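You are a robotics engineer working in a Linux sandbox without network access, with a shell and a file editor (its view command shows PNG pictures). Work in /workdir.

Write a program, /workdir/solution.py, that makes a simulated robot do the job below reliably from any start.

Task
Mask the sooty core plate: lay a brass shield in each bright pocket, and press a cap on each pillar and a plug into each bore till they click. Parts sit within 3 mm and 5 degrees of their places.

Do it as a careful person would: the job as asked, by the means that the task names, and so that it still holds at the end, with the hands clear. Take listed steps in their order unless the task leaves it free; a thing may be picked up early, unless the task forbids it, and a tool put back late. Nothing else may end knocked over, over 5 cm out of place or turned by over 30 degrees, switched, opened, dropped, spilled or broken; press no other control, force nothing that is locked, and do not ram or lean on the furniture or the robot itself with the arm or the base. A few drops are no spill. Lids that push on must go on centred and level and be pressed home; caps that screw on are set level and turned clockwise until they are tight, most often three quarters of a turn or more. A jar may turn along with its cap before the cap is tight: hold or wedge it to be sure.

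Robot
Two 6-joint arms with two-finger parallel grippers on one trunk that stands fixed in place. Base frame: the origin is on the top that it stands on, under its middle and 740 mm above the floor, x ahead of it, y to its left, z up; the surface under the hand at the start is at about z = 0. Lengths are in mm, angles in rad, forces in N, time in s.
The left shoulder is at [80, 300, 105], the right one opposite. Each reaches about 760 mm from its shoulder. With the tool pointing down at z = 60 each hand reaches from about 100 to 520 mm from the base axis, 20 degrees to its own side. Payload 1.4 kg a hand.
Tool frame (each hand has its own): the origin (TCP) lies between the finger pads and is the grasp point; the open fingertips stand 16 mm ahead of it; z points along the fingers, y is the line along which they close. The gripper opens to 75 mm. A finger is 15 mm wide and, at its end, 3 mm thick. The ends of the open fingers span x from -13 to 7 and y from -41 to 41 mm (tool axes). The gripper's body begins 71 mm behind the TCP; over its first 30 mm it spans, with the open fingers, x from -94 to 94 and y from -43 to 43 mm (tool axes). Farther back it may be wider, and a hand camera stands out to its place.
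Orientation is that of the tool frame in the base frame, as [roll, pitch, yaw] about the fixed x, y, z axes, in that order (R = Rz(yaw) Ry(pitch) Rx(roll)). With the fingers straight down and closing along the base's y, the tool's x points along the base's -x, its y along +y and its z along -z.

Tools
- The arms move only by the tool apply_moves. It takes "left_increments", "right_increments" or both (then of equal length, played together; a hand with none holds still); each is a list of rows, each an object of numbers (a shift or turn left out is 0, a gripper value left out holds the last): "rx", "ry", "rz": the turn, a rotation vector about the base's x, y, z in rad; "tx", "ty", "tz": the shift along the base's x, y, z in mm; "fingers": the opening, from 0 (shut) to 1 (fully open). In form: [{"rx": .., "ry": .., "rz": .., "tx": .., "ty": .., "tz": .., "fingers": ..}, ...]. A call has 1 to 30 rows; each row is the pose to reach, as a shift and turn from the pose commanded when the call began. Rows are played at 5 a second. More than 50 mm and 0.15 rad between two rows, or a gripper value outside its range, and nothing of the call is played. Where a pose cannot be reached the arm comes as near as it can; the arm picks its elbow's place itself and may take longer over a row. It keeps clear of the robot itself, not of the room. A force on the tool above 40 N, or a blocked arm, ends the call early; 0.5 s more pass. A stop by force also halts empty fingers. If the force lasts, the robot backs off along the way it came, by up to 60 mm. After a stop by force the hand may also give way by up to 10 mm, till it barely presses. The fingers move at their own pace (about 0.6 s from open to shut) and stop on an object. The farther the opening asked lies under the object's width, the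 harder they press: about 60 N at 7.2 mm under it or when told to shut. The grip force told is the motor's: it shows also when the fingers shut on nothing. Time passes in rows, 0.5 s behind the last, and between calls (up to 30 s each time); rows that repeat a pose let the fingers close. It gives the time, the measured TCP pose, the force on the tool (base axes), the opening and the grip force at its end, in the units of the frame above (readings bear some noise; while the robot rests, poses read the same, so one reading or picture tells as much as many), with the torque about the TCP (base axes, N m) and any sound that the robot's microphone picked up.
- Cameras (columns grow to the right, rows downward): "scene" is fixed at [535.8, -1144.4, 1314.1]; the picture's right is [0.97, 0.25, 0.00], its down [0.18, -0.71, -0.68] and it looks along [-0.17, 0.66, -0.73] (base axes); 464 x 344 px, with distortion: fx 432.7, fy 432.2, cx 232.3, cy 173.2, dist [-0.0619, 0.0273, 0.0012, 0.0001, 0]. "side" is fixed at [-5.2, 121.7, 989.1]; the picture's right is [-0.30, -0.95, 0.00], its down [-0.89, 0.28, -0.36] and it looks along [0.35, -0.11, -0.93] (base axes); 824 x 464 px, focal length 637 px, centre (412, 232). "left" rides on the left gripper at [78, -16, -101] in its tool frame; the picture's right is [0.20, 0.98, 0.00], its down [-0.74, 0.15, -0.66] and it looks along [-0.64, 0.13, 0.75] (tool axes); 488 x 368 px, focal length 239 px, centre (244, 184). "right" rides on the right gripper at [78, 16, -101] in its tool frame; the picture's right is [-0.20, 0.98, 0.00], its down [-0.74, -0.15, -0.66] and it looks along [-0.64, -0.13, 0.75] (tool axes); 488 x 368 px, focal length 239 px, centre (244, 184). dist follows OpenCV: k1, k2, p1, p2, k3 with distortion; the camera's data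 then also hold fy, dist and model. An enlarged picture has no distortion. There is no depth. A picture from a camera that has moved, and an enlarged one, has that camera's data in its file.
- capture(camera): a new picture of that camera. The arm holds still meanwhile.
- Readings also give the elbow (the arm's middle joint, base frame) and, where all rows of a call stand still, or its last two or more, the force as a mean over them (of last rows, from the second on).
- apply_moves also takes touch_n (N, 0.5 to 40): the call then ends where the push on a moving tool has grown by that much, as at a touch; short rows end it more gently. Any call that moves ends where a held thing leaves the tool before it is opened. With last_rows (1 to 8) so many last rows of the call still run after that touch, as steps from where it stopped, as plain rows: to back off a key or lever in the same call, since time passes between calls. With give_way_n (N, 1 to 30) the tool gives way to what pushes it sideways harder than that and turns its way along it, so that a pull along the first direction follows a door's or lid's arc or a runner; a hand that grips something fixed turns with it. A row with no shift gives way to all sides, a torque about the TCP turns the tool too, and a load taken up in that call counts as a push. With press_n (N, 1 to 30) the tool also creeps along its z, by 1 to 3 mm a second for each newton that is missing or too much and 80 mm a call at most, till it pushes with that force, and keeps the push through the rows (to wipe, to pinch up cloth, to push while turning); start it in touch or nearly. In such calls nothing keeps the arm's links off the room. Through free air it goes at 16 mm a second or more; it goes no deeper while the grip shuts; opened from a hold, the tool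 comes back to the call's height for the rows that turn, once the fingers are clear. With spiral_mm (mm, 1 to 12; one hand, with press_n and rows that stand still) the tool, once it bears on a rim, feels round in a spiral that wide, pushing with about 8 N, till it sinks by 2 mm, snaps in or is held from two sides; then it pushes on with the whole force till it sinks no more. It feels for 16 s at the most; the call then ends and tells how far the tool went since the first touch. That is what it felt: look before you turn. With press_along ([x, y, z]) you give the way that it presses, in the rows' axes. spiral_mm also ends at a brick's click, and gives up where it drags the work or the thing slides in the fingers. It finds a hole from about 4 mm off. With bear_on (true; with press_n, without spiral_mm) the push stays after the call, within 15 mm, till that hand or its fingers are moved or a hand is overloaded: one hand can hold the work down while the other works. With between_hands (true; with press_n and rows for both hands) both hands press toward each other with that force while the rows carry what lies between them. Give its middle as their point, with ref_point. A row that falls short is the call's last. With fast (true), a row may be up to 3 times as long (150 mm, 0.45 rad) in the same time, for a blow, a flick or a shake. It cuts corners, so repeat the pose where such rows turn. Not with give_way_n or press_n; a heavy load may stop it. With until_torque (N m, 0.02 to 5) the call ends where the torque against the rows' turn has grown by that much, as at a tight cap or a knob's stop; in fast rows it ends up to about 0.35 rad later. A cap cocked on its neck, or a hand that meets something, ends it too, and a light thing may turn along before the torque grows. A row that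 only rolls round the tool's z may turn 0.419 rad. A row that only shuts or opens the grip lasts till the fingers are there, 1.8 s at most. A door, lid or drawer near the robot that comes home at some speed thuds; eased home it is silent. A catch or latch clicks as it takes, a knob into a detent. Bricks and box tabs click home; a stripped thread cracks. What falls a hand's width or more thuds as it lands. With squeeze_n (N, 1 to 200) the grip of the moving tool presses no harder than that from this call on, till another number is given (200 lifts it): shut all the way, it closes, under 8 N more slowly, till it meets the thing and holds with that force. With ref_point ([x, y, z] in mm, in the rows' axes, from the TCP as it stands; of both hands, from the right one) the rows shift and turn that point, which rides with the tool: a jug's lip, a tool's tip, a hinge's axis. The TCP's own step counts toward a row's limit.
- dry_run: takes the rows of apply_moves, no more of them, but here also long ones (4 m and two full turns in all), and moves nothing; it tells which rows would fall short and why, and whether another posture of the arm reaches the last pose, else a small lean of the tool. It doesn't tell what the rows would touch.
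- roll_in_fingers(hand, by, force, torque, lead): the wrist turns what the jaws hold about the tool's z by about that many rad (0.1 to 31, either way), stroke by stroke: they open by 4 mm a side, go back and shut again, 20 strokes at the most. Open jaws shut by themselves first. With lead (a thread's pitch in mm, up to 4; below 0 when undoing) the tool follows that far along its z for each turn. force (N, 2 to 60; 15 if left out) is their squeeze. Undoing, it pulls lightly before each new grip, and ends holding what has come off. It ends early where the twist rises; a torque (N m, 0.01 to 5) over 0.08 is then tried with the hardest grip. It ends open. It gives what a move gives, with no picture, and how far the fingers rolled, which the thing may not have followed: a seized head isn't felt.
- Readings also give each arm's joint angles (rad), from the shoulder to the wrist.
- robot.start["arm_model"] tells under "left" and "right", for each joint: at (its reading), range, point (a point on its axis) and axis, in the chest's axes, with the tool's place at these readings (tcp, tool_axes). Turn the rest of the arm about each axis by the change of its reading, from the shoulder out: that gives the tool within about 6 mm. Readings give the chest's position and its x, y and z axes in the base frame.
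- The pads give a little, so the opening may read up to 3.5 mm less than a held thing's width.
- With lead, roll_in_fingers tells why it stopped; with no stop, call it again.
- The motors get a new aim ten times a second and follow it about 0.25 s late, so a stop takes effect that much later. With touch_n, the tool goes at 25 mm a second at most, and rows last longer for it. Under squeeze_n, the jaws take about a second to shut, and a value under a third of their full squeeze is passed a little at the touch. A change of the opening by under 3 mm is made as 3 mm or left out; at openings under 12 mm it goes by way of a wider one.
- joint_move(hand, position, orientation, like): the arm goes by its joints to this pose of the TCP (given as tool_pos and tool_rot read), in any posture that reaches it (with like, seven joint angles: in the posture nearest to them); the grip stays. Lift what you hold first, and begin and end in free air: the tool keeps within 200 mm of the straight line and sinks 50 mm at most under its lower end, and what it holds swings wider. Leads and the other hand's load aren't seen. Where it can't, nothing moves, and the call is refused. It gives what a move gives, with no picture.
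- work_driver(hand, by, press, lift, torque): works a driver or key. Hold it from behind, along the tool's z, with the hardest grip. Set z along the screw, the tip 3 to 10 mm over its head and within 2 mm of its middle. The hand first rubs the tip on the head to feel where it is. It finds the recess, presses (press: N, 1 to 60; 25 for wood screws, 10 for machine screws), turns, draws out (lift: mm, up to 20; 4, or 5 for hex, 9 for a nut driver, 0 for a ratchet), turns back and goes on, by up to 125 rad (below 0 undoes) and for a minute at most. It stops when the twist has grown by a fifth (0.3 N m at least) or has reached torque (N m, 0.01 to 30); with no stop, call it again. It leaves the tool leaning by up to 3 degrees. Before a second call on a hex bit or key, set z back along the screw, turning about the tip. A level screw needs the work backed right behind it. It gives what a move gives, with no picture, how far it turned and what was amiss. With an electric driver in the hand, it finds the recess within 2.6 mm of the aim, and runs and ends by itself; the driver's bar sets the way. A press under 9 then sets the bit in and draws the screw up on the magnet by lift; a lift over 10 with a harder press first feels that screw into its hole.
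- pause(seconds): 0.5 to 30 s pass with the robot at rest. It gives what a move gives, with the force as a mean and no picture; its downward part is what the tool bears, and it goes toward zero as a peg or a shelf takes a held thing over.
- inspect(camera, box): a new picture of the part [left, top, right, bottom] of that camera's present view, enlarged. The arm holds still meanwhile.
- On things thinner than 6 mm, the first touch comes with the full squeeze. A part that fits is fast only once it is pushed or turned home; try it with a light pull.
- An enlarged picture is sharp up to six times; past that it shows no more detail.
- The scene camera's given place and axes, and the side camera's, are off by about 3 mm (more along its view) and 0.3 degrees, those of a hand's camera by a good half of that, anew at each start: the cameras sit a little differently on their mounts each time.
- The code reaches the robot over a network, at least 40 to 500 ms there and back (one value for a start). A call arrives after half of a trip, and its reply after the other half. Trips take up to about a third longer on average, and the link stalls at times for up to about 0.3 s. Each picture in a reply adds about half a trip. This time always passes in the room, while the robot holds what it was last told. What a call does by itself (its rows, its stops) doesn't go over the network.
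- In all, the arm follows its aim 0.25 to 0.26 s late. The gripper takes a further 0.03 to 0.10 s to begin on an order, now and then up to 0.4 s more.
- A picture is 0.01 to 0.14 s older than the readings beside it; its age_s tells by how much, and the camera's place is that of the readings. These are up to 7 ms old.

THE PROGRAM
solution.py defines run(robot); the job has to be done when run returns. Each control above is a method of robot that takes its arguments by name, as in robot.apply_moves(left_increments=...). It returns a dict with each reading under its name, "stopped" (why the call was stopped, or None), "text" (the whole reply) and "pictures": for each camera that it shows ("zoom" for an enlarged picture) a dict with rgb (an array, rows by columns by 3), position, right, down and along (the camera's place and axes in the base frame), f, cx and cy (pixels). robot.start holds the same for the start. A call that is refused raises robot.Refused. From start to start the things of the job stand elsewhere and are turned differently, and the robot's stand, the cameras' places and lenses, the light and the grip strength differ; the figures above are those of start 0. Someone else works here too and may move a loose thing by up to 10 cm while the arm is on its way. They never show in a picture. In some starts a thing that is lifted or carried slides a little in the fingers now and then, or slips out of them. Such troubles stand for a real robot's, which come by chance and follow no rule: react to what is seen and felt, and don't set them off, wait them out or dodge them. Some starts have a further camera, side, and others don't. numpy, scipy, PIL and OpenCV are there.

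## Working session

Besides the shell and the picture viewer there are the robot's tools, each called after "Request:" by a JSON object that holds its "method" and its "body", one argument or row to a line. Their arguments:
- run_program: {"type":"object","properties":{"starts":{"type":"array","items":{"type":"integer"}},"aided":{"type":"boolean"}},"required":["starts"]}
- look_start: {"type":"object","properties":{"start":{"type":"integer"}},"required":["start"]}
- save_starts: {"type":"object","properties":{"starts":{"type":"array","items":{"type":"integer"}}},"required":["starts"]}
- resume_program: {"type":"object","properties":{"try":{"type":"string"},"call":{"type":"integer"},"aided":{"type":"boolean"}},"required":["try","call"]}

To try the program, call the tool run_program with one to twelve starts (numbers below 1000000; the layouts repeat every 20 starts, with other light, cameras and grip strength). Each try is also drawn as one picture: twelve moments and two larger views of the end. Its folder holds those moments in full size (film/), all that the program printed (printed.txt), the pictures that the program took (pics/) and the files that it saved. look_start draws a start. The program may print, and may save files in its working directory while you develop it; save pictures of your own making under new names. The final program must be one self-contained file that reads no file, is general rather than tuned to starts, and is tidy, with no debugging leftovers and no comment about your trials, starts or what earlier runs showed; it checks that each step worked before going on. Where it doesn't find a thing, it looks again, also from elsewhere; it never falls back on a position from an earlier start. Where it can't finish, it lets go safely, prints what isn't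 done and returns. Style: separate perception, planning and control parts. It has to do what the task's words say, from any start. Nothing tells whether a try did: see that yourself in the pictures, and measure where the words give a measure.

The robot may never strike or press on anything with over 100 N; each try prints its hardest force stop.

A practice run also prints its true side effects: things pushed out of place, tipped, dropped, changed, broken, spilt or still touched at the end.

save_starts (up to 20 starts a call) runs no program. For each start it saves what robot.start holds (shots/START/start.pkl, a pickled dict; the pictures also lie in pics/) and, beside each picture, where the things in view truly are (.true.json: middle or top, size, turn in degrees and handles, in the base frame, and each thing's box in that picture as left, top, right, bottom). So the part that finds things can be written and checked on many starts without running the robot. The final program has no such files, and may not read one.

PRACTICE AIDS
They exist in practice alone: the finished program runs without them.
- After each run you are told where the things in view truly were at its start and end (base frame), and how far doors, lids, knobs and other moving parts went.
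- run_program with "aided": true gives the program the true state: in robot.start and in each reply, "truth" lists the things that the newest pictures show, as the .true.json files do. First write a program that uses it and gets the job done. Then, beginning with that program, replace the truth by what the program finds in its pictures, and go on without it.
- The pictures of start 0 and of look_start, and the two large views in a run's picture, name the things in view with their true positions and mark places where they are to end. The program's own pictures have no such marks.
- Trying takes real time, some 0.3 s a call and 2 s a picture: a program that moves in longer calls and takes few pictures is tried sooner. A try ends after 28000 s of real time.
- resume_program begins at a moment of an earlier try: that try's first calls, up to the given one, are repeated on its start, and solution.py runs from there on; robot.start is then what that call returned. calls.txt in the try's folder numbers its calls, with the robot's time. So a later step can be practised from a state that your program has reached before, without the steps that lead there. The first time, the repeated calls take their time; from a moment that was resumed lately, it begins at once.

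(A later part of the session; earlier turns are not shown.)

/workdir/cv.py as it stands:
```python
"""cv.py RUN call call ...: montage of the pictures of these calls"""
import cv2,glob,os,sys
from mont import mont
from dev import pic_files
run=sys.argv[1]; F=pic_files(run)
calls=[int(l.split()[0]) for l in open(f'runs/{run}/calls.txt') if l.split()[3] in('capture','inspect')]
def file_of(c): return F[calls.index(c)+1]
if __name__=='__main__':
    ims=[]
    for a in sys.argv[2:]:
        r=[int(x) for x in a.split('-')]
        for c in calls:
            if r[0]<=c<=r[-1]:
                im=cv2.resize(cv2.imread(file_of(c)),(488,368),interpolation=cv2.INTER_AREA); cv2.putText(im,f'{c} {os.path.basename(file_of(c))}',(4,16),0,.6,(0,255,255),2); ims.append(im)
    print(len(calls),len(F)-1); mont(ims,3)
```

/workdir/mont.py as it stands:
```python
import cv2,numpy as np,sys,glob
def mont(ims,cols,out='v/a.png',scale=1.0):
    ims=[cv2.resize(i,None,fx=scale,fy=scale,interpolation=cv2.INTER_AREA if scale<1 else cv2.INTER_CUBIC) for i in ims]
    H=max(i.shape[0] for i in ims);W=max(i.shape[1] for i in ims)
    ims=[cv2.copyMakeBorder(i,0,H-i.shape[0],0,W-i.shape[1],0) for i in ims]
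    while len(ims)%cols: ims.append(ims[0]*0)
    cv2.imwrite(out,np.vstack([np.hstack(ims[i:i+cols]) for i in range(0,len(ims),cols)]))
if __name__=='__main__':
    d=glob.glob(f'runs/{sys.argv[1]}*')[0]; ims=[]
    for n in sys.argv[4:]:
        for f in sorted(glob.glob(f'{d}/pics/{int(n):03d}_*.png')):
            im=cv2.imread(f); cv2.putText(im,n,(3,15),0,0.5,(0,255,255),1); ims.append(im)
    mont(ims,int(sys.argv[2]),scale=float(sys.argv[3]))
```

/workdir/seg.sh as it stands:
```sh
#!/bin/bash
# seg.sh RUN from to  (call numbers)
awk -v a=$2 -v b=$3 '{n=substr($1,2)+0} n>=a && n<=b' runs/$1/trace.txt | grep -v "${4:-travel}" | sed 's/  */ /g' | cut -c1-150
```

```bash
cd /workdir && cat src/85_skills* 
```

```text
# ----------------------------------------------------------------------------
# Control: picking, putting and pressing
# ----------------------------------------------------------------------------

SQUEEZE, FIRM_SQUEEZE = 30.0, 55.0
PRESS_FORCES = (9.0, 15.0, 21.0, 26.0, 31.0, 35.0)


def centred_in_fingers(place, kind, grip):
    """A part's place in the tool frame once the closing fingers have squared it up."""
    axis, endwise = place[:3, 2], grip.width == kind.height
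    axes = turned_onto(place[:3, :3], axis * ((0.0, 1.0, 0.0) if endwise else (1.0, 0.0, 1.0)))
    point = kind.middle if endwise else kind.grip
    return pose(axes, carry(place, point[None])[0] * (1.0, 0.0, 1.0) - axes @ point)


class Handling(Workplace):
    """The workplace with the skills that handle parts."""

    def __init__(self, robot):
        super().__init__(robot)
        self.taken_from, self.attempt = None, None

    def arm_of(self, hand):
        return self.arms[list(SIDE).index(hand)]

    def hover(self, arm, tool, height, gap=None):
        arm.correction = np.eye(4)
        self.travel(arm, arm.readings_for(shifted(tool, height * UP)), gap)

    def rise(self, arm, height):
        arm.glide(shifted(arm.tool, height * UP), pace=0.4)

    def see_load(self, arm, view, ground=None):
        """Measure how the load sits in the fingers; give the height of the ground if it still stands there."""
        tool = view.camera @ inverse(arm.calibration.seat)
        guess = replace(arm.load, place=tool @ arm.load.place)
        screens = hand_solids(tool, arm.gap) + self.scene.screens_before(guess, view.eye)
        near = self.close_up(arm, view, guess.middle, guess.kind.radius + 2.0, screens)
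        if len(part_edges(guess, near)) < 30:
            trace("load hidden")
            return
        mask = self.scene.mask_for(guess, near)
        if ground is None:
            found = fit_held(guess, near, mask, tool)
        else:
            found = fit_level(replace(guess, place=pose(squared_axes(guess, 0.2), (*guess.place[:2, 3], ground))), near)
        trace("load", (found.middle - guess.middle) @ tool[:3, :3], np.degrees(turn_vector(found.place[:3, :3] @ guess.place[:3, :3].T)) @ tool[:3, :3], "gap", arm.gap)
        change = difference(found.place, guess.place)
        unmoved = found.share > 0.45 and np.linalg.norm(change[:3]) < 1.5 and np.linalg.norm(change[3:]) < 0.06
        if not (convincing(found, near, mask) or unmoved):
            raise Trouble(f"the {guess.kind.name} does not show in the fingers as it should")
        arm.load = replace(found, place=inverse(tool) @ found.place)

    def pick(self, transfer):
        arm, part, kind = self.arm_of(transfer.hand), transfer.part, transfer.part.kind
        self.attempt = (arm.hand, transfer.pick)
        self.hover(arm, transfer.pick, HOVER, transfer.grip.gap)
        found = self.find_again(arm, self.look(arm), part)
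        if found is None:
            raise Trouble(f"the {kind.name} is not where it was")
        planned = transfer.pick @ inverse(transfer.hold)
        axes = turned_onto(planned[:3, :3], levelled(found)[:3, 2])
        if kind.oblong:
            axes = min(spins_of(kind, levelled(found))[:, :3, :3], key=lambda spun: abs(spun - axes).sum())
        place = pose(axes, found.grip - axes @ kind.grip)
        grasp = clear_of_ground(kind, place) @ transfer.hold
        change = difference(grasp, transfer.pick)
        if np.linalg.norm(change[:3]) > 8.0 or np.linalg.norm(change[3:]) > 0.2:
            raise Trouble(f"the {kind.name} lies otherwise than was thought")
        arm.glide(shifted(grasp, 12.0 * UP))
        arm.home_in(shifted(grasp, 12.0 * UP), PINCH, (2.0, 2.0, 5.0), (0.04, 0.04, 0.04), tries=4)
        arm.glide(shifted(grasp, 1.0 * UP))
        arm.home_in(grasp, PINCH, 1.3)
        trace("at grasp", difference(grasp, arm.tool))
        if np.linalg.norm(difference(grasp, arm.tool)[:3]) > 4.0:
            raise Trouble(f"the fingers did not get down beside the {kind.name}")
        self.scene.forget(found)
        self.coverage.lost_near(found.middle)
        arm.set_fingers(0.0, squeeze_n=SQUEEZE)
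        trace("shut", arm.gap, arm.read("finger_force"))
        if not -4.0 < arm.gap - transfer.grip.width < 2.5:
            arm.set_fingers(transfer.grip.gap)
            raise Trouble(f"the fingers did not get hold of the {kind.name}")
        arm.load = replace(found, place=centred_in_fingers(inverse(arm.tool) @ place, kind, transfer.grip))
        self.taken_from = arm.tool
        if not kind.clicks and on_level_ground(found):
            self.see_load(arm, self.look(arm), found.place[2, 3])
        self.rise(arm, HOVER)
        self.see_load(arm, self.look(arm))

    def pose_to_put(self, arm, transfer, position):
        """The tool pose nearest to the planned one that suits the load as it really sits.

        `position` gives the load's place for its axes.
        """
        kind, planned = arm.load.kind, transfer.put @ inverse(transfer.hold)
        choices, space = [], self.space(arm)
        rise = HOVER if transfer.seat is None else kind.entry + SEAT_HOVER - kind.release
        for mending in (1.0, 0.5, 0.0):
            axes = transfer.put[:3, :3] @ arm.load.place[:3, :3]
            wanted = planned[:3, :3] if kind.oblong else turned_onto(axes, planned[:3, 2])
            wrong = turn_vector(wanted @ axes.T)
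            for swing in (0.0,) if kind.oblong else (0.0, 0.13, -0.13, 0.26, -0.26):
                tool = position(rot(2, swing) @ turn(mending * wrong) @ axes) @ inverse(arm.load.place)
                cost = pose_costs(arm.calibration, space, tool[None], transfer.grip.gap, rise)[0]
                left = (1.0 - mending) * np.linalg.norm(wrong)
                choices.append((cost + abs(swing) + (left / 0.05) ** 2 if left < 0.12 else np.inf, tool))
        cost, tool = min(choices, key=lambda choice: choice[0])
        if not np.isfinite(cost):
            raise Trouble(f"the {kind.name} sits too far askew in the fingers")
        return tool

    def let_go(self, arm, gap):
        """Open the fingers, draw back and note where the part has come to rest."""
        arm.relax()
        part, arm.load = arm.held, None
        arm.set_fingers(gap)
        if seat_near(part) is None:
            axes, stands = part.place[:3, :3], part.tilt < 0.7
            axes = turned_onto(axes, UP if stands else unit(axes[:, 2] * (1.0, 1.0, 0.01)))
            part = replace(part, place=resting(part.kind, axes, part.place[:3, 3] if stands else part.middle))
        self.scene.note(part)
        self.rise(arm, HOVER)
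        return self.find_again(arm, self.look(arm), part)

    def put_down(self, arm, transfer):
        kind = arm.load.kind
        spot = carry(transfer.put @ inverse(transfer.hold), kind.middle[None])[0]

        def landing(axes):
            return shifted(resting(kind, axes, spot), transfer.fall * UP)

        def position(axes):
            return clear_of_ground(kind, landing(axes))

        self.hover(arm, self.pose_to_put(arm, transfer, position), HOVER)
        self.see_load(arm, self.look(arm))
        tool = self.pose_to_put(arm, transfer, position)
        tool = landing((tool @ arm.load.place)[:3, :3]) @ inverse(arm.load.place)
        arm.glide(shifted(tool, 3.0 * UP))
        arm.home_in(shifted(tool, 3.0 * UP), PINCH, (4.0, 4.0, 2.0), tries=4)
        arm.glide(shifted(tool, -1.5 * UP), pace=0.1)
        trace("down", difference(tool, arm.tool))
        self.let_go(arm, transfer.grip.gap)

    def put_back(self, arm):
        """Put the load back where it was taken."""
        self.rise(arm, 30.0)
        self.hover(arm, self.taken_from, HOVER)
        arm.glide(self.taken_from)
        self.let_go(arm, arm.gap + 2 * SIDE_ROOM)

    def put_on_seat(self, arm, transfer):
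        """Bring the load over its seat by sight, feel it in and let it go there."""
        kind, seat = arm.load.kind, transfer.seat
        aside = 0.8 if kind.clicks else 0.45
        swing = (0.025, 0.025, 0.008 if kind.oblong else 0.06)

        def over(aim, height):
            tool = self.pose_to_put(arm, transfer, lambda axes: pose(axes, aim + kind.release * UP))
            return shifted(tool, (height - kind.release) * UP)

        def foot():
            return arm.held.place[:3, 3]

        def measure():
            view = self.look(arm, seat + (kind.entry + 10.0) * UP, 70.0)
            self.see_load(arm, view)
            trace("over seat", foot() - seat, np.degrees(arm.held.tilt))
            return view

        def line_up(aim):
            arm.glide(over(aim, kind.entry + 3.0))
            for _ in range(2):
                arm.home_in(over(aim, kind.entry + 3.0), arm.load.place[:3, 3], (aside, aside, 2.0), swing, tries=7)
                measure()
                if np.linalg.norm((foot() - aim)[:2]) < 2.0 * aside:
                    break

        def sinks(aim):
            for _ in range(10):
                arm.home_in(over(aim, kind.entry - 3.5), arm.load.place[:3, 3], (aside, aside, 1.2), swing, tries=1)
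                if foot()[2] < seat[2] + kind.entry - 2.2:
                    trace("entered", foot() - seat, np.degrees(arm.held.tilt), np.array(arm.read("force")))
                    arm.glide(over(aim, kind.release - 2.0))
                    trace("sunk", foot() - seat, np.degrees(arm.held.tilt), np.array(arm.read("force")))
                    if kind.clicks and foot()[2] > seat[2] + kind.release + 2.0:
                        self.push_home(arm, arm.load.place[:3, 3], kind, seat, (7.0,))
                    return foot()[2] < seat[2] + (kind.entry + kind.release) / 2
            trace("blocked", foot() - seat, np.degrees(arm.held.tilt), np.array(arm.read("force")))
            return False

        self.scene.secured.discard(tuple(seat))
        self.hover(arm, over(seat, kind.entry), SEAT_HOVER)
        along_sight = unit((seat - measure().eye) * (1.0, 1.0, 0.0))
        for bias in (0.0, 2.0, -2.0, 0.0, 4.0, -4.0):
            aim = seat + bias * aside * along_sight
            line_up(aim)
            if sinks(aim):
                if not kind.clicks:
                    self.scene.secured.add(tuple(seat))
                self.let_go(arm, transfer.grip.gap)
                return
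            arm.relax()
            arm.leads[:] = 1.0
            arm.glide(over(aim, kind.entry + 8.0))
        arm.load = replace(arm.load, end_known=not kind.mouth, end_lead=0.0)
        raise Trouble(f"the {kind.name} does not go onto its seat")

    def transfer(self, transfer):
        arm = self.arm_of(transfer.hand)
        self.pick(transfer)
        self.attempt = (arm.hand, transfer.put)
        if transfer.seat is None:
            self.put_down(arm, transfer)
        else:
            self.put_on_seat(arm, transfer)

    def push_home(self, arm, point, kind, seat, forces):
        """Push down, harder and harder, till the part clicks or the hand strays.  True if all forces were tried."""
        tried = 0
        for force in forces:
            try:
                arm.push(point, -force * UP)
            except Trouble:
                break
            tried += 1
            stray = carry(arm.tool, point[None])[0] - seat
            trace("press", force, stray, np.array(arm.read("force")))
            if tuple(seat) in self.scene.secured or np.linalg.norm(stray[:2]) > kind.grip_radius - 2.0:
                break
        arm.relax()
        return tried == len(forces)

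    def press(self, press):
        """Press home a part that stands on its seat, held by its head or under the shut fingertips."""
        arm, kind, axes = self.arm_of(press.hand), press.part.kind, press.tool[:3, :3]
        self.attempt = (arm.hand, press.tool)
        self.hover(arm, pose(axes, press.part.top - axes @ press.point), 28.0 if press.gap else 20.0, press.gap)
        part = self.find_again(arm, self.look(arm, press.part.top, 70.0), press.part)
        if part is None or seat_near(part) is None:
            raise Trouble(f"the {kind.name} is not on its seat")
        seat, tool = seat_near(part), pose(axes, part.top - axes @ press.point)
        above = 12.0 if press.gap else 4.0
        arm.glide(shifted(tool, (above + 1.0) * UP))
        arm.home_in(shifted(tool, above * UP), press.point, (1.0, 1.0, 2.0))
        if press.gap:
            arm.glide(shifted(tool, 0.5 * UP))
            arm.home_in(tool, press.point, 1.0)
            arm.set_fingers(0.0, squeeze_n=FIRM_SQUEEZE)
            trace("held", carry(arm.tool, press.point[None])[0] - part.top, arm.gap, arm.read("finger_force"))
        else:
            arm.glide(shifted(tool, -2.0 * UP))
        hardest = self.push_home(arm, press.point, kind, seat, PRESS_FORCES)
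        if press.gap:
            arm.set_fingers(press.gap)
        self.rise(arm, 30.0)
        found = self.find_again(arm, self.look(arm, part.top, 70.0), part)
        trace("pressed", None if found is None else found.place[:3, 3] - seat)
        if found is not None and hardest and found.share > 0.6 and is_down(found, 0.7 if kind.mouth else 1.5):
            self.scene.secured.add(tuple(seat))
        if found is None or not self.scene.is_home(found):
            raise Trouble(f"the {kind.name} has not gone home")
```

```bash
cd /workdir && cat src/25_kinds* src/47_scene*
```

```text
@dataclass(eq=False)
class Kind:
    """One sort of part.  Its frame has the origin in the middle of its foot and z toward its top.

    `entry` and `release` are the foot's heights over a seat at which it enters and is let go;
    `leeway` is the tilt from which it falls upright when it is let go on level ground;
    `face` is the outline of a shield's upper face; `holders` are the rings in which plugs are kept.
    """

    name: str
    colour: str
    solids: list
    grip_height: float
    grip_radius: float
    seats: tuple
    entry: float
    release: float
    leeway: float
    mouth: float = 0.0
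    oblong: bool = False
    face: np.ndarray = None
    holders: tuple = ()

    def __post_init__(self):
        self.corners = np.vstack([solid.corners for solid in self.solids])
        self.height = self.corners[:, 2].max()
        self.middle, self.grip = UP * self.height / 2, UP * self.grip_height
        self.radius = np.linalg.norm(self.corners - self.middle, axis=1).max()
        self.clicks = self.colour != "brass"


def spots_at(features, height):
    return tuple(np.array([x, y, height]) for x, y, *_ in features)


def shield(name, pocket):
    oblong = np.ndim(pocket[2]) > 0
    outline, size = rectangle if oblong else circle, pocket[2] - 0.5
    leaf = Convex(np.vstack([outline(size, 0.0), outline(size, 6.0)]))
    knob = turned([(7.0, 6.0), (7.0, 23.9), (5.9, 25.0)])
    return Kind(name, "brass", [leaf, knob], 18.0, 7.0, spots_at([pocket], POCKET_FLOOR),
                entry=PLATE_TOP - POCKET_FLOOR, release=0.0, leeway=0.0,
                oblong=oblong, face=outline(size - 0.2 * oblong, 5.7))


def cap(name, colour, radius, pillars):
    body = turned([(radius, 0.0), (radius, 32.0), (radius - 1.25, 33.25)])
    foot = PLATE_TOP + 1.1
    return Kind(name, colour, [body], 23.0, radius, spots_at(pillars, foot),
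                entry=PILLAR_TOP - foot, release=15.0, leeway=0.36, mouth=pillars[0][2] + 0.5)


def plug(name, colour, stem, head, bores, rings):
    solids = [turned([(stem - 1.5, 0.0), (stem, 1.5), (stem, 14.0)]),
              turned([(head, 14.0), (head + 0.5, 15.8), (head + 0.5, 26.5), (head, 28.0), (head - 1.0, 29.0)])]
    return Kind(name, colour, solids, 23.0, head, spots_at(bores, PLATE_TOP - 14.0),
                entry=14.0, release=6.0, leeway=(stem - 4.5) / 22.0, holders=spots_at(rings, BOARD_TOP))


KINDS = (
    shield("round shield", ROUND_POCKET),
    shield("oblong shield", OBLONG_POCKET),
    cap("wide cap", "orange", 15.0, PILLARS[3:]),
    cap("cap", "red", 12.0, PILLARS[:3]),
    plug("large plug", "blue", 9.0, 13.5, BORES[2:], RINGS[:2]),
    plug("small plug", "green", 5.45, 10.0, BORES[:2], RINGS[2:]),
)


@dataclass(eq=False)
class Part:
    """A part at a place.  `share` is how much of its outline was seen; `end_lead` is how sure its way round is."""

    kind: Kind
    place: np.ndarray
    share: float = 0.0
    end_known: bool = True
    end_lead: float = 0.1
    home: bool = False

    @property
    def middle(self):
        return carry(self.place, self.kind.middle[None])[0]

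    @property
    def grip(self):
        return carry(self.place, self.kind.grip[None])[0]

    @property
    def top(self):
        return carry(self.place, UP[None] * self.kind.height)[0]

    @property
    def tilt(self):
        return angle_between(self.place[:3, 2], UP)

    @property
    def solids(self):
        return [solid.moved(self.place) for solid in self.kind.solids]


def ground_height(point):
    """The height of the table, board or plate under a point."""
    for half, top in ((PLATE_HALF, PLATE_TOP), (BOARD_HALF, BOARD_TOP)):
        if np.all(abs(point[:2]) < half):
            return top
    return 0.0


def resting(kind, axes, spot):
    """The place of a part with these axes whose middle is over the spot and which touches the ground."""
    origin = np.append(spot[:2] - (axes @ kind.middle)[:2], ground_height(spot) - (kind.corners @ axes[2]).min())
    return pose(axes, origin)


def seat_near(part):
    """The seat on or over which a part stands, or None."""
    for seat in part.kind.seats:
        offset = part.place[:3, 3] - seat
        aside = 6.0 if part.kind.clicks else 14.0
        if np.linalg.norm(offset[:2]) < aside and -6.0 < offset[2] < part.kind.entry + 4.0 and part.tilt < 0.4:
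            return seat
    return None


def on_level_ground(part):
    return part.tilt < 0.02 and seat_near(part) is None


def is_overturned(part):
    """Whether this is a shield that lies on its knob."""
    return not part.kind.clicks and part.tilt > 1.2


def is_down(part, margin):
    seat = seat_near(part)
    return seat is not None and part.place[2, 3] - seat[2] < margin and part.tilt < (0.2 if part.kind.clicks else 0.1)
# ----------------------------------------------------------------------------
# Perception: what is known of the board and the parts on it
# ----------------------------------------------------------------------------


def rough_board(view):
    """The pose of the board in the frame in which the view is placed, up to a half turn."""
    cell, corner = 6.0, np.array([-300.0, -800.0])
    spots = np.stack(np.meshgrid(np.arange(230), np.arange(267), indexing="ij"), -1) * cell + corner
    spots = np.dstack([spots, np.full(spots.shape[:2], BOARD_TOP)])
    pixels = view.project(spots)
    seen = view.picture.contains(pixels) & ((spots - view.eye) @ view.camera[:3, 2] > 30.0)
    columns, rows = np.rint(pixels * seen[..., None]).astype(int).transpose(2, 0, 1)
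    evidence = (np.where(view.masks["board"], 1.0, -1.0) * ~view.covered)[rows, columns] * seen
    grid = np.stack(np.meshgrid(*2 * [np.arange(-64, 65) * cell], indexing="ij"), -1)
    best = (-np.inf, None)
    for yaw in np.radians(np.arange(-90, 90, 3)):
        local = abs(grid @ rot(2, yaw)[:2, :2])
        stencil = np.select([np.all(local < half, -1) for half in (PLATE_HALF, BOARD_HALF, BOARD_HALF + 40.0)],
                            [-1.5, 1.0, -0.7])
        scores = cv2.matchTemplate(evidence.astype(np.float32), stencil.astype(np.float32), cv2.TM_CCORR)
        _, score, _, (column, row) = cv2.minMaxLoc(scores)
        if score > best[0]:
            best = (score, pose(rot(2, yaw), np.append(corner + cell * np.array([row + 64, column + 64]), 0.0)))
    return best[1]


def rough_camera(view):
    """The camera's pose in the work frame, up to a half turn, from the board's colour alone."""
    start = inverse(rough_board(view)) @ view.camera
    spots = np.stack(np.meshgrid(*(np.arange(1, size, 3) for size in view.picture.size.astype(int))), -1).reshape(-1, 2)
    spots = spots[~view.covered[spots[:, 1], spots[:, 0]]]
    evidence = np.where(view.masks["board"][spots[:, 1], spots[:, 0]], 1.0, -1.0)

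    def placed(step):
        swung = pose(turn(0.06 * step[3:]), np.zeros(3)) @ start
        height = start[2, 3] + 8.0 * step[2]
        return pose(swung[:3, :3], swung[:3, 3] * height / swung[2, 3] + np.append(20.0 * step[:2], 0.0))

    def within(camera, rays, half, height):
        hits = camera[:2, 3] + rays[:, :2] * ((height - camera[2, 3]) / np.minimum(rays[:, 2:], -1e-3))
        return np.clip(0.5 + (half - abs(hits)).min(1) / 10.0, 0.0, 1.0)

    def misfit(step):
        camera = placed(step)
        rays = view.picture.rays(camera, spots)
        plate = np.maximum(*(within(camera, rays, PLATE_HALF, height) for height in (BOARD_TOP, PLATE_TOP)))
        return 15.0 * step @ step - evidence @ (within(camera, rays, BOARD_HALF, BOARD_TOP) * (1.0 - plate))

    return placed(minimize(misfit, np.zeros(6), method="BFGS", options={"eps": 0.02, "maxiter": 40}).x)


def first_camera_fit(pictures, told_tool, gap):
    """Find the fixture in a hand's pictures with nothing known.  Gives the fit and how sure its half turn is."""
    told = pictures[0].told_pose
    rough = rough_camera(View(pictures[0], told, hand_solids(told_tool, gap)))
    fits = [fit_camera(pictures, pose(rot(2, half_turn), np.zeros(3)) @ rough, doubt_of(15.0, 0.05),
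                       lambda camera: hand_solids(camera @ inverse(told) @ told_tool, gap), reach=12)
            for half_turn in (0.0, np.pi)]
    fits.sort(key=lambda fit: -fit.matched)
    return fits[0], fits[0].matched - fits[1].matched


def squared_axes(part, leeway):
    """The part's axes with its axis set upright or level, if it is that within the leeway."""
    axis, slope = part.place[:3, 2], wrapped(part.tilt, np.pi / 2)
    tilt = part.tilt - slope * (abs(slope) < leeway)
    return turned_onto(part.place[:3, :3], (rot(2, np.arctan2(axis[1], axis[0])) @ rot(1, tilt))[:, 2])


def settled(part, view, mask):
    """The part lying flat on the ground or in its pocket, if it is seen to be nearly so."""
    kind, seat = part.kind, seat_near(part)
    axes = squared_axes(part, 0.15 if kind.clicks else 0.3)
    if seat is not None:
        if kind.clicks:
            return part
        heading = np.arctan2(axes[1, 0], axes[0, 0])
        sunk = replace(part, place=pose(rot(2, heading - wrapped(heading, np.pi)), seat))
        sunk = fit_part(sunk, view, doubt_of((0.3, 0.3, 0.05), (0.001, 0.001, 0.01)), 1.2)
        fits = sunk.share > 0.3 and overlap(sunk, view, mask) > overlap(part, view, mask) - 0.025
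        return sunk if fits and np.linalg.norm(sunk.place[:3, 3] - seat) < 1.5 else part
    anchor = kind.middle if kind.clicks else kind.face.mean(0)
    pixel = view.project(carry(part.place, anchor[None])[0])
    spot = view.point_at(pixel, carry(resting(kind, axes, part.middle), anchor[None])[0, 2])
    level = replace(part, place=pose(axes, spot - axes @ anchor))
    if np.linalg.norm(level.middle - part.middle) > (5.0 if kind.clicks else 10.0):
        return part
    if kind.clicks or level.tilt > 0.01:
        return level
    level = fit_level(level, view)
    return level if part.tilt < 0.15 or overlap(level, view, mask) > overlap(part, view, mask) - 0.01 else part


def colour_patches(view, colour, known):
    """Middles of the patches of a part's size and colour that no known solid explains."""
    scale = view.scale_at(known[0].corners[0]) if known else 1.0
    fresh = view.masks[colour] & ~view.shadow(known, 1.5 + 2.0 * min(scale, 2.0))
    fresh = cv2.morphologyEx(fresh.astype(np.uint8), cv2.MORPH_CLOSE, np.ones((3, 3)))
    _, _, stats, middles = cv2.connectedComponentsWithStats(fresh)
    patches = []
    for area, pixel in zip(stats[1:, 4], middles[1:]):
        spot = view.point_at(pixel, BOARD_TOP + 13.0)
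        size = area / view.scale_at(spot) ** 2
        if area > 25 and 90.0 < size < 4500.0 and np.all(abs(spot[:2]) < BOARD_HALF + (220.0, 130.0)):
            patches.append((size, pixel))
    return [pixel for _, pixel in sorted(patches, key=lambda patch: -patch[0])]


class Scene:
    """The parts whose places are known, and the seats on which one was heard or felt to go home."""

    def __init__(self):
        self.parts, self.secured = [], set()

    def is_home(self, part):
        return is_down(part, 2.6) and tuple(seat_near(part)) in self.secured

    def of_kind(self, kind):
        return [part for part in self.parts if part.kind is kind]

    def others(self, part):
        return [other for other in self.parts if other is not part]

    def solids(self, apart_from=None):
        return [solid for part in self.others(apart_from) for solid in part.solids]

    def filled(self):
        seats = [seat_near(part) for part in self.parts]
        return [tuple(seat[:2]) for seat in seats if seat is not None]

    def missing(self):
        return [kind for kind in KINDS if len(self.of_kind(kind)) < len(kind.seats)]

    def forget(self, part):
        self.parts = self.others(part)

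    def note(self, part):
        """Keep a part, in the place of any that it shows to be gone."""
        self.parts = [other for other in self.parts if np.linalg.norm(other.middle - part.middle) > 15.0]
        alike = self.of_kind(part.kind)
        if len(alike) >= len(part.kind.seats):
            self.forget(max(alike, key=lambda other: seat_near(other) is None))
        self.parts.append(part)

    def screens_before(self, part, eye):
        """The solids that may stand between the eye and a part."""
        distance = np.linalg.norm(part.middle - eye)
        near = [other for other in self.others(part) if np.linalg.norm(other.middle - eye) < distance + 10.0
                and 15.0 < np.linalg.norm(other.middle - part.middle) < 130.0]
        fixed = [solid for solid in PILLAR_SOLIDS if np.linalg.norm(solid.corners.mean(0) - eye) < distance + 10.0
                 and np.linalg.norm(solid.corners.mean(0)[:2] - part.middle[:2]) > 8.0]
        if ground_height(part.middle) < PLATE_TOP:
            rings = [ring for ring in RING_SOLIDS if np.linalg.norm(ring.corners.mean(0) - part.middle) < 50.0]
            fixed += [PLATE] + rings
        return [solid for other in near for solid in other.solids] + fixed

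    def mask_for(self, part, view):
        """Where a part's colour shows in a view, other than on parts of the same colour."""
        colour = part.kind.colour
        mask = view.masks[colour] | (view.masks["glare"] & (colour == "brass"))
        alike = [solid for other in self.others(part) if other.kind.colour == colour for solid in other.solids]
        return mask & ~(view.shadow(alike, 1.0) & ~view.shadow(part.solids))

    def drop_vanished(self, view):
        """Forget the parts that should show in this view and do not."""
        for part in list(self.parts):
            if not view.picture.contains(view.project(part.middle), 10.0):
                continue
            points = carry(part.place, 0.6 * (part.kind.solids[-1].corners - part.kind.grip) + part.kind.grip)
            for screen in self.screens_before(part, view.eye):
                points = points[~screen.hides(view.eye, points, 1.0)] if len(points) else points
            pixels = view.project(points)
            columns, rows = np.rint(pixels[view.picture.contains(pixels, 1.0)]).astype(int).T
            shown = ~(view.covered | view.masks["dark"])[rows, columns]
            if shown.sum() > 0.6 * len(part.kind.solids[-1].corners):
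                colours = [part.kind.colour] + ["glare"] * (part.kind.colour == "brass")
                if sum(view.masks[colour][rows, columns] for colour in colours)[shown].mean() < 0.3:
                    self.forget(part)


class Coverage:
    """How much a look at each spot on and round the board is worth while a part is missing."""

    def __init__(self):
        grid = np.stack(np.meshgrid(np.arange(-300, 301, 25.0), np.arange(-400, 401, 25.0)), -1).reshape(-1, 2)
        self.spots = np.array([(*spot, ground_height(spot) + 12.0) for spot in grid])
        self.usual = np.exp(-np.linalg.norm(np.maximum(abs(grid) - BOARD_HALF, 0.0), axis=1) / 45.0)
        self.worth = self.usual.copy()

    def lost_near(self, point):
        self.worth = self.usual * 0.5 + 4.0 * np.exp(-np.linalg.norm(self.spots[:, :2] - point[:2], axis=1) / 60.0)

    def shown(self, view, camera):
        """The spots that a camera like the view's shows well from this pose."""
        pixels = view.picture.project(camera, self.spots)
        sight = camera[:3, 3] - self.spots
        shown = view.picture.contains(pixels, 20.0) & (unit(sight)[:, 2] > 0.45) & (sight @ camera[:3, 2] < 0.0)
        shown &= (np.linalg.norm(sight, axis=1) < 480.0) & ~PLATE.hides(camera[:3, 3], self.spots)
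        columns, rows = np.rint(pixels * shown[:, None]).astype(int).T
        return shown & ~view.near_covered[rows, columns]

    def note(self, view):
        self.worth[self.shown(view, view.camera)] *= 0.15

    def best_spots(self, count):
        """The middles of the regions that are most worth a look."""
        nearness = np.exp(-np.sum((self.spots[:, None, :2] - self.spots[:, :2]) ** 2, 2) / 90.0**2)
        worth, chosen = self.worth, []
        for _ in range(count):
            chosen.append(np.argmax(nearness @ worth))
            worth = worth * (1.0 - nearness[chosen[-1]])
        return self.spots[chosen]
```

```bash
cd /workdir && cat src/80_work* src/90_job*
```

```text
# ----------------------------------------------------------------------------
# Control: moving about and looking
# ----------------------------------------------------------------------------


def trace(*words):
    pass


class Workplace:
    """Both arms with what they know of the board."""

    def __init__(self, robot):
        self.link = Link(robot, self.note_click)
        self.arms = [Arm(self.link, hand) for hand in SIDE]
        self.scene, self.coverage = Scene(), Coverage()
        self.working, self.last_views = None, {}
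        self.chance = np.random.default_rng(0)

    def note_click(self):
        """A click means that the part under the working hand is fast on its seat."""
        if self.working in self.last_views:
            fingers = carry(self.working.tool, PINCH[None])[0]
            self.scene.secured.update(tuple(seat) for kind in KINDS for seat in kind.seats
                                      if kind.clicks and np.linalg.norm((seat - fingers)[:2]) < 22.0)

    def space(self, arm, apart_from=None):
        return Space(arm.hand, arm.calibration.base, self.scene.others(apart_from))

    def travel(self, arm, q, gap=None):
        """Take an arm to a posture, with the other one out of its way."""
        if np.isnan(q).any():
            raise Trouble(f"the {arm.hand} arm cannot reach there")
        if self.working not in (None, arm):
            self.rest(self.working)
        self.working, arm.correction, arm.leads = arm, np.eye(4), np.ones((2, 6))
        spheres = hand_spheres(arm.hand, max(arm.gap, gap or 0.0), arm.load)
        path = plan_path(arm.calibration, self.space(arm), spheres, arm.q, q)
        arm.follow(path, gap, 0.9 if arm.load is None else 0.6, hold=1)
        trace("travel", arm.hand, 1e3 * (arm.q - q))

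    def rest(self, arm):
        self.travel(arm, RESTING_JOINTS)
        self.working = None

    def in_hand(self, arm, camera):
        """The solids that ride with a hand whose camera is there."""
        tool = camera @ inverse(arm.calibration.seat)
        held = [] if arm.load is None else replace(arm.load, place=tool @ arm.load.place).solids
        return hand_solids(tool, arm.gap), held

    def look(self, arm, focus=None, size=120.0):
        """Take a picture and place its camera by the fixture, with an enlargement round the focus."""
        calibration, q = arm.calibration, arm.q
        guess, doubt = calibration.expected_camera(q, arm.play)
        pictures = [arm.capture()]
        if focus is not None:
            half = size * pictures[0].f / np.linalg.norm(focus - guess[:3, 3])
            pictures.append(arm.enlarge(pictures[0], pictures[0].project(guess, focus), half))
        parts = self.scene.solids()
        for reach in (30,) if len(calibration.sightings) < 3 else (6, 16):
            fit = fit_camera(pictures, guess, 4 * doubt, lambda camera: sum(self.in_hand(arm, camera), parts),
                             self.scene.filled(), reach=reach)
            if fit.share > 0.55 and fit.matched > 50:
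                calibration.learn(q, arm.play, fit)
                guess = fit.camera
                break
        trace("look", arm.hand, fit.share, fit.matched, difference(fit.camera @ inverse(calibration.seat), calibration.tool(q, arm.play))[:3])
        arm.correction = guess @ inverse(calibration.tool(q, arm.play) @ calibration.seat)
        return View(pictures[0], guess, sum(self.in_hand(arm, guess), []))

    def close_up(self, arm, view, point, radius, screens):
        half = (radius + 8.0) * view.scale_at(point)
        return View(arm.enlarge(view.picture, view.project(point), half), view.camera, screens)

    def observe(self, arm, view):
        """Bring the scene up to date with a view."""
        scene = self.scene
        scene.drop_vanished(view)
        self.coverage.note(view)
        self.last_views[arm] = view
        for colour in dict.fromkeys(kind.colour for kind in KINDS):
            for pixel in colour_patches(view, colour, scene.solids() + self.in_hand(arm, view.camera)[1])[:4]:
                kinds = [kind for kind in scene.missing() if kind.colour == colour]
                if kinds and view.in_the_open(pixel):
                    part = self.identify(arm, view, kinds, view.point_at(pixel, BOARD_TOP + 13.0))
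                    if part is not None:
                        scene.note(part)

    def identify(self, arm, view, kinds, spot):
        """The part of one of these kinds that an enlargement shows at a spot, or None."""
        guess = Part(kinds[0], resting(kinds[0], np.eye(3), spot))
        screens = view.screens + self.scene.screens_before(guess, view.eye)
        near = self.close_up(arm, view, spot, 1.4 * max(kind.radius for kind in kinds), screens)
        mask = self.scene.mask_for(guess, near)
        part = recognise(kinds, near, mask, near.project(spot))
        trace("identify", part.kind.name, part.middle, np.degrees(part.tilt), part.end_known)
        return settled(part, near, mask) if convincing(part, near, mask) else None

    def find_fixture(self, arm):
        """Look down from well above till the board and the plate are found."""
        side, calibration = SIDE[arm.hand], arm.calibration
        if self.working not in (None, arm):
            self.rest(self.working)
        self.working = arm
        for target, heading, lean in (((320, 60), -0.6, 0.35), ((320, 0), -1.2, 0.35), ((400, 100), -0.2, 0.45),
                                      ((230, 0), -0.9, 0.2), ((350, -80), -0.9, 0.55), ((300, 150), -0.4, 0.25)):
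            axes = tool_axes(side * heading, lean)
            ahead = calibration.seat[:3, 3] + 400.0 * sight_line(arm.hand)
            origin = np.array([target[0], side * target[1], 0.0]) - axes @ ahead
            q = np.clip(joints_for(arm.hand, pose(axes, origin)), JOINT_LOW + 0.05, JOINT_HIGH - 0.05)
            arm.follow([raised(arm.hand, arm.q, 30.0), q], 0.0, hold=1)
            wide = arm.capture()
            wide.cast = arm.cast = board_hue(wide)
            pictures = [wide, arm.enlarge(wide, wide.size * (0.5, 0.3), wide.size[1] / 3.5)]
            fit, sureness = first_camera_fit(pictures, arm.read_pose, arm.gap)
            trace("fixture", arm.hand, fit.share, fit.matched, sureness)
            if fit.share > 0.6 and sureness > 40:
                offset = fit.camera @ inverse(wide.told_pose)
                axes = rot(2, np.arctan2(offset[1, 0], offset[0, 0]))
                calibration.told_base = pose(axes, (fit.camera[:3, 3] - axes @ wide.told_pose[:3, 3]) * (1.0, 1.0, 0.0))
                calibration.learn(arm.q, arm.play, fit)
                self.observe(arm, View(wide, fit.camera, self.in_hand(arm, fit.camera)[0]))
                return
        raise Trouble(f"the {arm.hand} camera did not find the plate")

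    def calibrate(self, arm):
        """Look at the plate from postures as unlike as can be."""
        calibration = arm.calibration
        own_side = np.sign(carry(calibration.base, shoulder(arm.hand)[None])[0, 1])
        for turn_number in range(6):
            if len(calibration.sightings) >= 4:
                break
            target = np.array([0.0, 60.0 * own_side, PLATE_TOP])
            distances = (340.0, 300.0) if turn_number < 2 else (260.0, 300.0)
            q, cameras = viewpoints(calibration, self.space(arm), [target], distances)
            tried = np.array([sighting.q for sighting in calibration.sightings] + [arm.q])
            novelty = np.linalg.norm((q[:, None] - tried) * (1.0, 1.0, 1.0, 1.0, 1.5, 0.6), axis=2).min(1)
            steep = unit(cameras[:, :3, 3] - target)[:, 2] > 0.68
            self.travel(arm, q[np.argmax(np.minimum(novelty, 0.8) + steep - 0.1 * abs(q - arm.q).max(1))], 0.0)
            self.observe(arm, self.look(arm, target))

    def look_round(self):
        """Take one look at where missing parts are most likely to be."""
        coverage, choices = self.coverage, []
        for arm in self.arms:
            q, cameras = viewpoints(arm.calibration, self.space(arm), coverage.best_spots(3), (300.0,))
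            for posture, camera in list(zip(q, cameras))[::2]:
                worth = coverage.worth[coverage.shown(self.last_views[arm], camera)].sum()
                effort = 1.0 + 0.15 * (arm is not self.working) + 0.1 * abs(posture - arm.q).max()
                choices.append((worth / effort, arm, posture))
        if not choices:
            coverage.worth *= coverage.usual
            return
        _, arm, q = max(choices, key=lambda choice: choice[0])
        self.travel(arm, q, 0.0)
        self.observe(arm, self.look(arm))

    def go_and_view(self, target, merit, part=None):
        """Take a camera to the best viewpoint near a target; `merit` rates directions from the target."""
        choices = []
        for arm in self.arms:
            q, cameras = viewpoints(arm.calibration, self.space(arm), [target], (190.0, 250.0, 320.0))
            if len(q):
                sight = cameras[:, :3, 3] - target
                scores = (merit(unit(sight)) + 2.0 * in_plain_sight(self.space(arm, part), cameras[:, :3, 3], target)
                          - np.linalg.norm(sight, axis=1) / 500.0 - 0.1 * abs(q - arm.q).max(1)
                          - 0.3 * (arm is not self.working) + 0.15 * self.chance.random(len(q)))
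                choices.append((scores.max(), arm, q[np.argmax(scores)]))
        if not choices:
            raise Trouble("no camera gets near enough")
        _, arm, q = max(choices, key=lambda choice: choice[0])
        self.travel(arm, q, 0.0)
        return arm, self.look(arm)

    def find_again(self, arm, view, part):
        """Fit a known part anew.  If it is not there any more, the scene is brought up to date and None given."""
        screens = view.screens + self.scene.screens_before(part, view.eye)
        near = self.close_up(arm, view, part.middle, part.kind.radius + 4.0, screens)
        mask, seat = self.scene.mask_for(part, near), seat_near(part)
        found = fit_part(part, near, doubt_of(4.0, 0.15), 4.0)
        if seat is not None:
            found = max(found, fit_on_seat(part.kind, seat, near, mask),
                        key=lambda fit: fit.share + overlap(fit, near, mask) + 0.08 * (fit is not found))
        trace("again", part.kind.name, found.middle - part.middle, np.degrees(found.tilt))
        self.scene.forget(part)
        if convincing(found, near, mask):
            if not self.scene.is_home(found):
                found = with_ends_checked(found, near, mask)
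            found = settled(found, near, mask)
            trace("  settled", found.place[:3, 3], np.degrees(found.tilt), found.share)
            self.scene.note(found)
            return found
        self.coverage.lost_near(part.middle)
        self.observe(arm, view)
        return None

    def look_closely(self, part):
        """Look at a part from a side chosen by chance."""
        side = unit(np.append(self.chance.normal(size=2), 2.0))
        self.find_again(*self.go_and_view(part.middle, lambda sight: 3.0 * sight @ side, part), part)

    def tell_ends_apart(self, part):
        """Look along a cap to see at which end its mouth is."""
        axis = part.place[:3, 2]
        arm, view = self.go_and_view(part.middle, lambda sight: 3.0 * np.minimum(abs(sight @ axis), 0.7), part)
        found = self.find_again(arm, view, part)
        if found is not None and not found.end_known:
            raise Trouble(f"the mouth of the {part.kind.name} does not show")
# ----------------------------------------------------------------------------
# The job
# ----------------------------------------------------------------------------

STAGES = (KINDS[:2], KINDS[2:4], KINDS[4:])
MOST_SETBACKS = 10
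MOST_MOVES = 4
MOST_STEPS = 160
# A picture or pose that the sums cannot cope with sets the job back like any step that fails.
SETBACKS = (Trouble, ArithmeticError, LookupError, ValueError, cv2.error)


class Job(Handling):
    """Works through the shields, the caps and the plugs, one checked step at a time."""

    def __init__(self, robot):
        super().__init__(robot)
        self.failures = Failures()
        self.setbacks, self.moves, self.presses = Counter(), Counter(), Counter()
        self.kind, self.checked = None, False

    @property
    def calibrations(self):
        return [arm.calibration for arm in self.arms]

    def left_to_do(self, kind):
        return len(kind.seats) - sum(part.home for part in self.scene.of_kind(kind))

    def search(self, kinds):
        for _ in range(10):
            if not any(kind in kinds for kind in self.scene.missing()):
                return
            trace("search")
            self.look_round()

    def presses_on(self, part):
        seat = seat_near(part)
        return 0 if seat is None else self.presses[tuple(seat)]

    def advance(self, kind):
        """Take one step with a part of this kind.  One that resists being pressed home waits till the last."""
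        self.search([kind])
        parts = [part for part in self.scene.of_kind(kind) if not part.home]
        if not parts:
            self.coverage = Coverage()
            raise Trouble(f"a {kind.name} is nowhere to be seen")
        parts = [part for part in parts if self.presses_on(part) < 3 or self.scene.is_home(part)] or parts
        for part in parts:
            if self.scene.is_home(part):
                part.home = True
                return
            if not part.end_known:
                self.tell_ends_apart(part)
                return
            if kind.clicks and seat_near(part) is not None:
                # What has not slid down its seat cants under fingertips, so it is held; some tries go the other way.
                self.presses[tuple(seat_near(part))] += 1
                gripped = is_down(part, 4.0) == (self.presses_on(part) % 3 == 0)
                press = plan_press(self.calibrations, self.scene, part, self.failures, gripped)
                press = press or plan_press(self.calibrations, self.scene, part, self.failures, not gripped)
                if press is not None:
                    trace("PRESS", kind.name, press.hand, press.cost, press.gap, np.degrees(np.arcsin(-press.tool[2, 0])))
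                    self.press(press)
                    return
        taken = [seat_near(part) for part in self.scene.of_kind(kind) if part not in parts]
        seats = [seat for seat in kind.seats if not any(seat is other for other in taken)]
        transfer = plan_transfer(self.calibrations, self.scene, parts, seats, self.failures)
        if transfer is None:
            self.look_closely(parts[self.setbacks[kind] % len(parts)])
            raise Trouble(f"no hand gets at the {kind.name}")
        trace("TRANSFER", kind.name, transfer.hand, transfer.cost, "from", transfer.part.middle, np.degrees(transfer.part.tilt), "lean", np.degrees(np.arcsin(-transfer.pick[2, 0])), np.degrees(np.arcsin(-transfer.put[2, 0])), "to", transfer.seat, transfer.put[:3, 3], "endwise" * bool(transfer.grip.cost))
        self.transfer(transfer)
        self.moves[kind] += 1
        if self.moves[kind] > MOST_MOVES and transfer.seat is None:
            raise Trouble(f"the {kind.name} comes no nearer to its seat")

    def next_kind(self):
        """The kind to work on: of the earliest stage, and of that the one with the fewest setbacks."""
        for kinds in STAGES:
            kinds = [kind for kind in kinds if self.left_to_do(kind) and self.setbacks[kind] < MOST_SETBACKS]
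            if kinds:
                return min(kinds, key=lambda kind: self.setbacks[kind] // 3)
        return None

    def check_all(self):
        """Look over the plate; a part that is gone from its seat is to be done anew."""
        _, view = self.go_and_view(PLATE_TOP * UP, lambda sight: 4.0 * sight[:, 2])
        self.scene.drop_vanished(view)

    def step(self):
        """Take the next step of the job.  False if there is none to take."""
        for arm in self.arms:
            if arm not in self.last_views:
                self.find_fixture(arm)
                self.calibrate(arm)
                if arm is self.arms[-1]:
                    self.search(KINDS)
        self.kind = self.next_kind()
        if self.kind is not None:
            self.checked, undone = False, self.left_to_do(self.kind)
            self.advance(self.kind)
            if self.left_to_do(self.kind) < undone:
                self.setbacks[self.kind] = self.moves[self.kind] = 0
        elif self.checked:
            return False
        else:
            self.checked = True
            self.check_all()
        return True

    def recover(self):
        """After a step that failed: empty the hand, get clear and look again."""
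        arm = self.working
        if arm not in self.last_views:
            return
        arm.relax()
        if arm.load is not None and arm.gap < arm.load.kind.grip_radius:
            self.coverage.lost_near(arm.held.middle)
            arm.load = None
        if arm.load is not None:
            self.put_back(arm)
        else:
            if arm.gap > 5.0 and arm.read("finger_force") > 5.0:
                arm.set_fingers(arm.gap + 2 * SIDE_ROOM)
            self.rise(arm, 30.0)
        self.observe(arm, self.look(arm))

    def withdraw(self):
        """Leave the hand that worked last empty and clear of the board."""
        for _ in range(3):
            try:
                if self.working in self.last_views:
                    if self.working.load is not None:
                        self.recover()
                    self.rest(self.working)
                return
            except SETBACKS as trouble:
                print(f"Setback: {trouble}")
                trace("TROUBLE", trouble if isinstance(trouble, Trouble) else traceback.format_exc())

    def do(self):
        in_a_row = 0
        for _ in range(MOST_STEPS):
            self.attempt = None
            try:
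                if in_a_row:
                    self.recover()
                if not self.step():
                    break
                in_a_row = 0
            except SETBACKS as trouble:
                print(f"Setback: {trouble}")
                trace("TROUBLE", trouble if isinstance(trouble, Trouble) else traceback.format_exc())
                in_a_row += 1
                if self.attempt is not None:
                    self.failures.note(*self.attempt)
                if self.kind is not None:
                    self.setbacks[self.kind] += 1
                if in_a_row > (3 if self.kind is None else 3 * MOST_SETBACKS):
                    break
        self.withdraw()


def run(robot):
    job = Job(robot)
    job.do()
    undone = [f"{job.left_to_do(kind)} x {kind.name}" for kind in KINDS if job.left_to_do(kind)]
    print("Not done: " + ", ".join(undone) if undone else "All ten parts are seated.")
```

```bash
cd /workdir && ./seg.sh 024_start100 82 135; cat runs/024_start100/printed.txt | tail -30; python cv.py 024_start100 100-167
```

```text
[82 p43 t130] again round shield [ 0.29 -0.74 2.72] 2.55
[82 p43 t130] fit 0.81 0.98
[82 p43 t130] settled [ -0.16 -27.72 29.99] 0.01 0.67
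[82 p43 t130] TRANSFER oblong shield right 2.33 from [ 50.23 -304.69 24.5 ] 0.00 lean 0.00 -0.00 to [ 0. 28. 30.] [ 0.87 27.5 58. ] 
[86 p44 t145] look right 0.93 48.17 [ 0.37 2.35 -1.12]
[87 p45 t145] again oblong shield [-1.8 0.9 1.81] 0.34
[87 p45 t145] fit 0.80 0.91
[87 p45 t145] settled [ 49.61 -304.06 12. ] 0.00 0.98
[89 p45 t151] at grasp [ 0.89 -0.32 0.17 -0. -0.01 -0. ]
[90 p45 t152] shut 13.20 27.90
[91 p46 t152] look right 0.95 40.89 [ 0.26 -0.18 -0.93]
[92 p47 t152] load [-0.61 -0.04 0.01] [ 0.37 0. -0.82] gap 13.20
[92 p47 t152] fit 0.98 0.93
[94 p48 t156] look right 0.93 51.86 [ 0.17 -0.17 -0.43]
[95 p49 t156] load [-0. 0.03 0.06] [-0. -0. 0.09] gap 13.00
[95 p49 t156] fit 0.96 0.92
[99 p51 t167] look right 0.75 219.34 [ 0.03 -0.12 -0.29]
[100 p52 t167] load [-0. 0.03 0.42] [-0. -0. 0.13] gap 13.00
[100 p52 t167] fit 0.98 0.98
[100 p52 t167] over seat [-1.53 -1.8 10.11] 1.21
[108 p54 t177] look right 0.77 222.98 [0.11 0.07 0.08]
[109 p55 t177] load [-0. -0.02 0.05] [ 0. 0. -0.21] gap 13.00
[109 p55 t177] fit 0.96 0.98
[109 p55 t177] over seat [-0.14 0.28 8. ] 0.24
[110 p55 t180] entered [-0.63 0.23 3.78] 0.38 [ 0.8 -0.2 0.1]
[111 p55 t182] sunk [-0.47 -0.17 3.96] 0.83 [3.1 3.3 3. ]
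[122 p57 t194] look right 0.76 211.18 [ 0.57 0.41 -0.67]
[123 p58 t194] load [ 0. 0. -0.11] [ 0. 0. -0.21] gap 13.00
[123 p58 t194] fit 0.96 0.98
[123 p58 t194] over seat [0.23 1.32 6.71] 0.11
[130 p60 t202] look right 0.76 220.21 [-0.02 -0.26 0.17]
[131 p61 t202] load [ 0. 0.04 -0.03] [ 0. 0. -0.11] gap 13.00
[131 p61 t202] fit 0.98 0.97
[131 p61 t202] over seat [-1.31 -0.4 9.3 ] 0.09
[132 p61 t205] entered [-0.39 1.16 3.46] 0.16 [-2.7 -2.9 0.6]
[133 p61 t207] sunk [-0.05 0.94 3.22] 0.46 [2.2 1.7 1.7]
All ten parts are seated.
cpu 56
230 230
```

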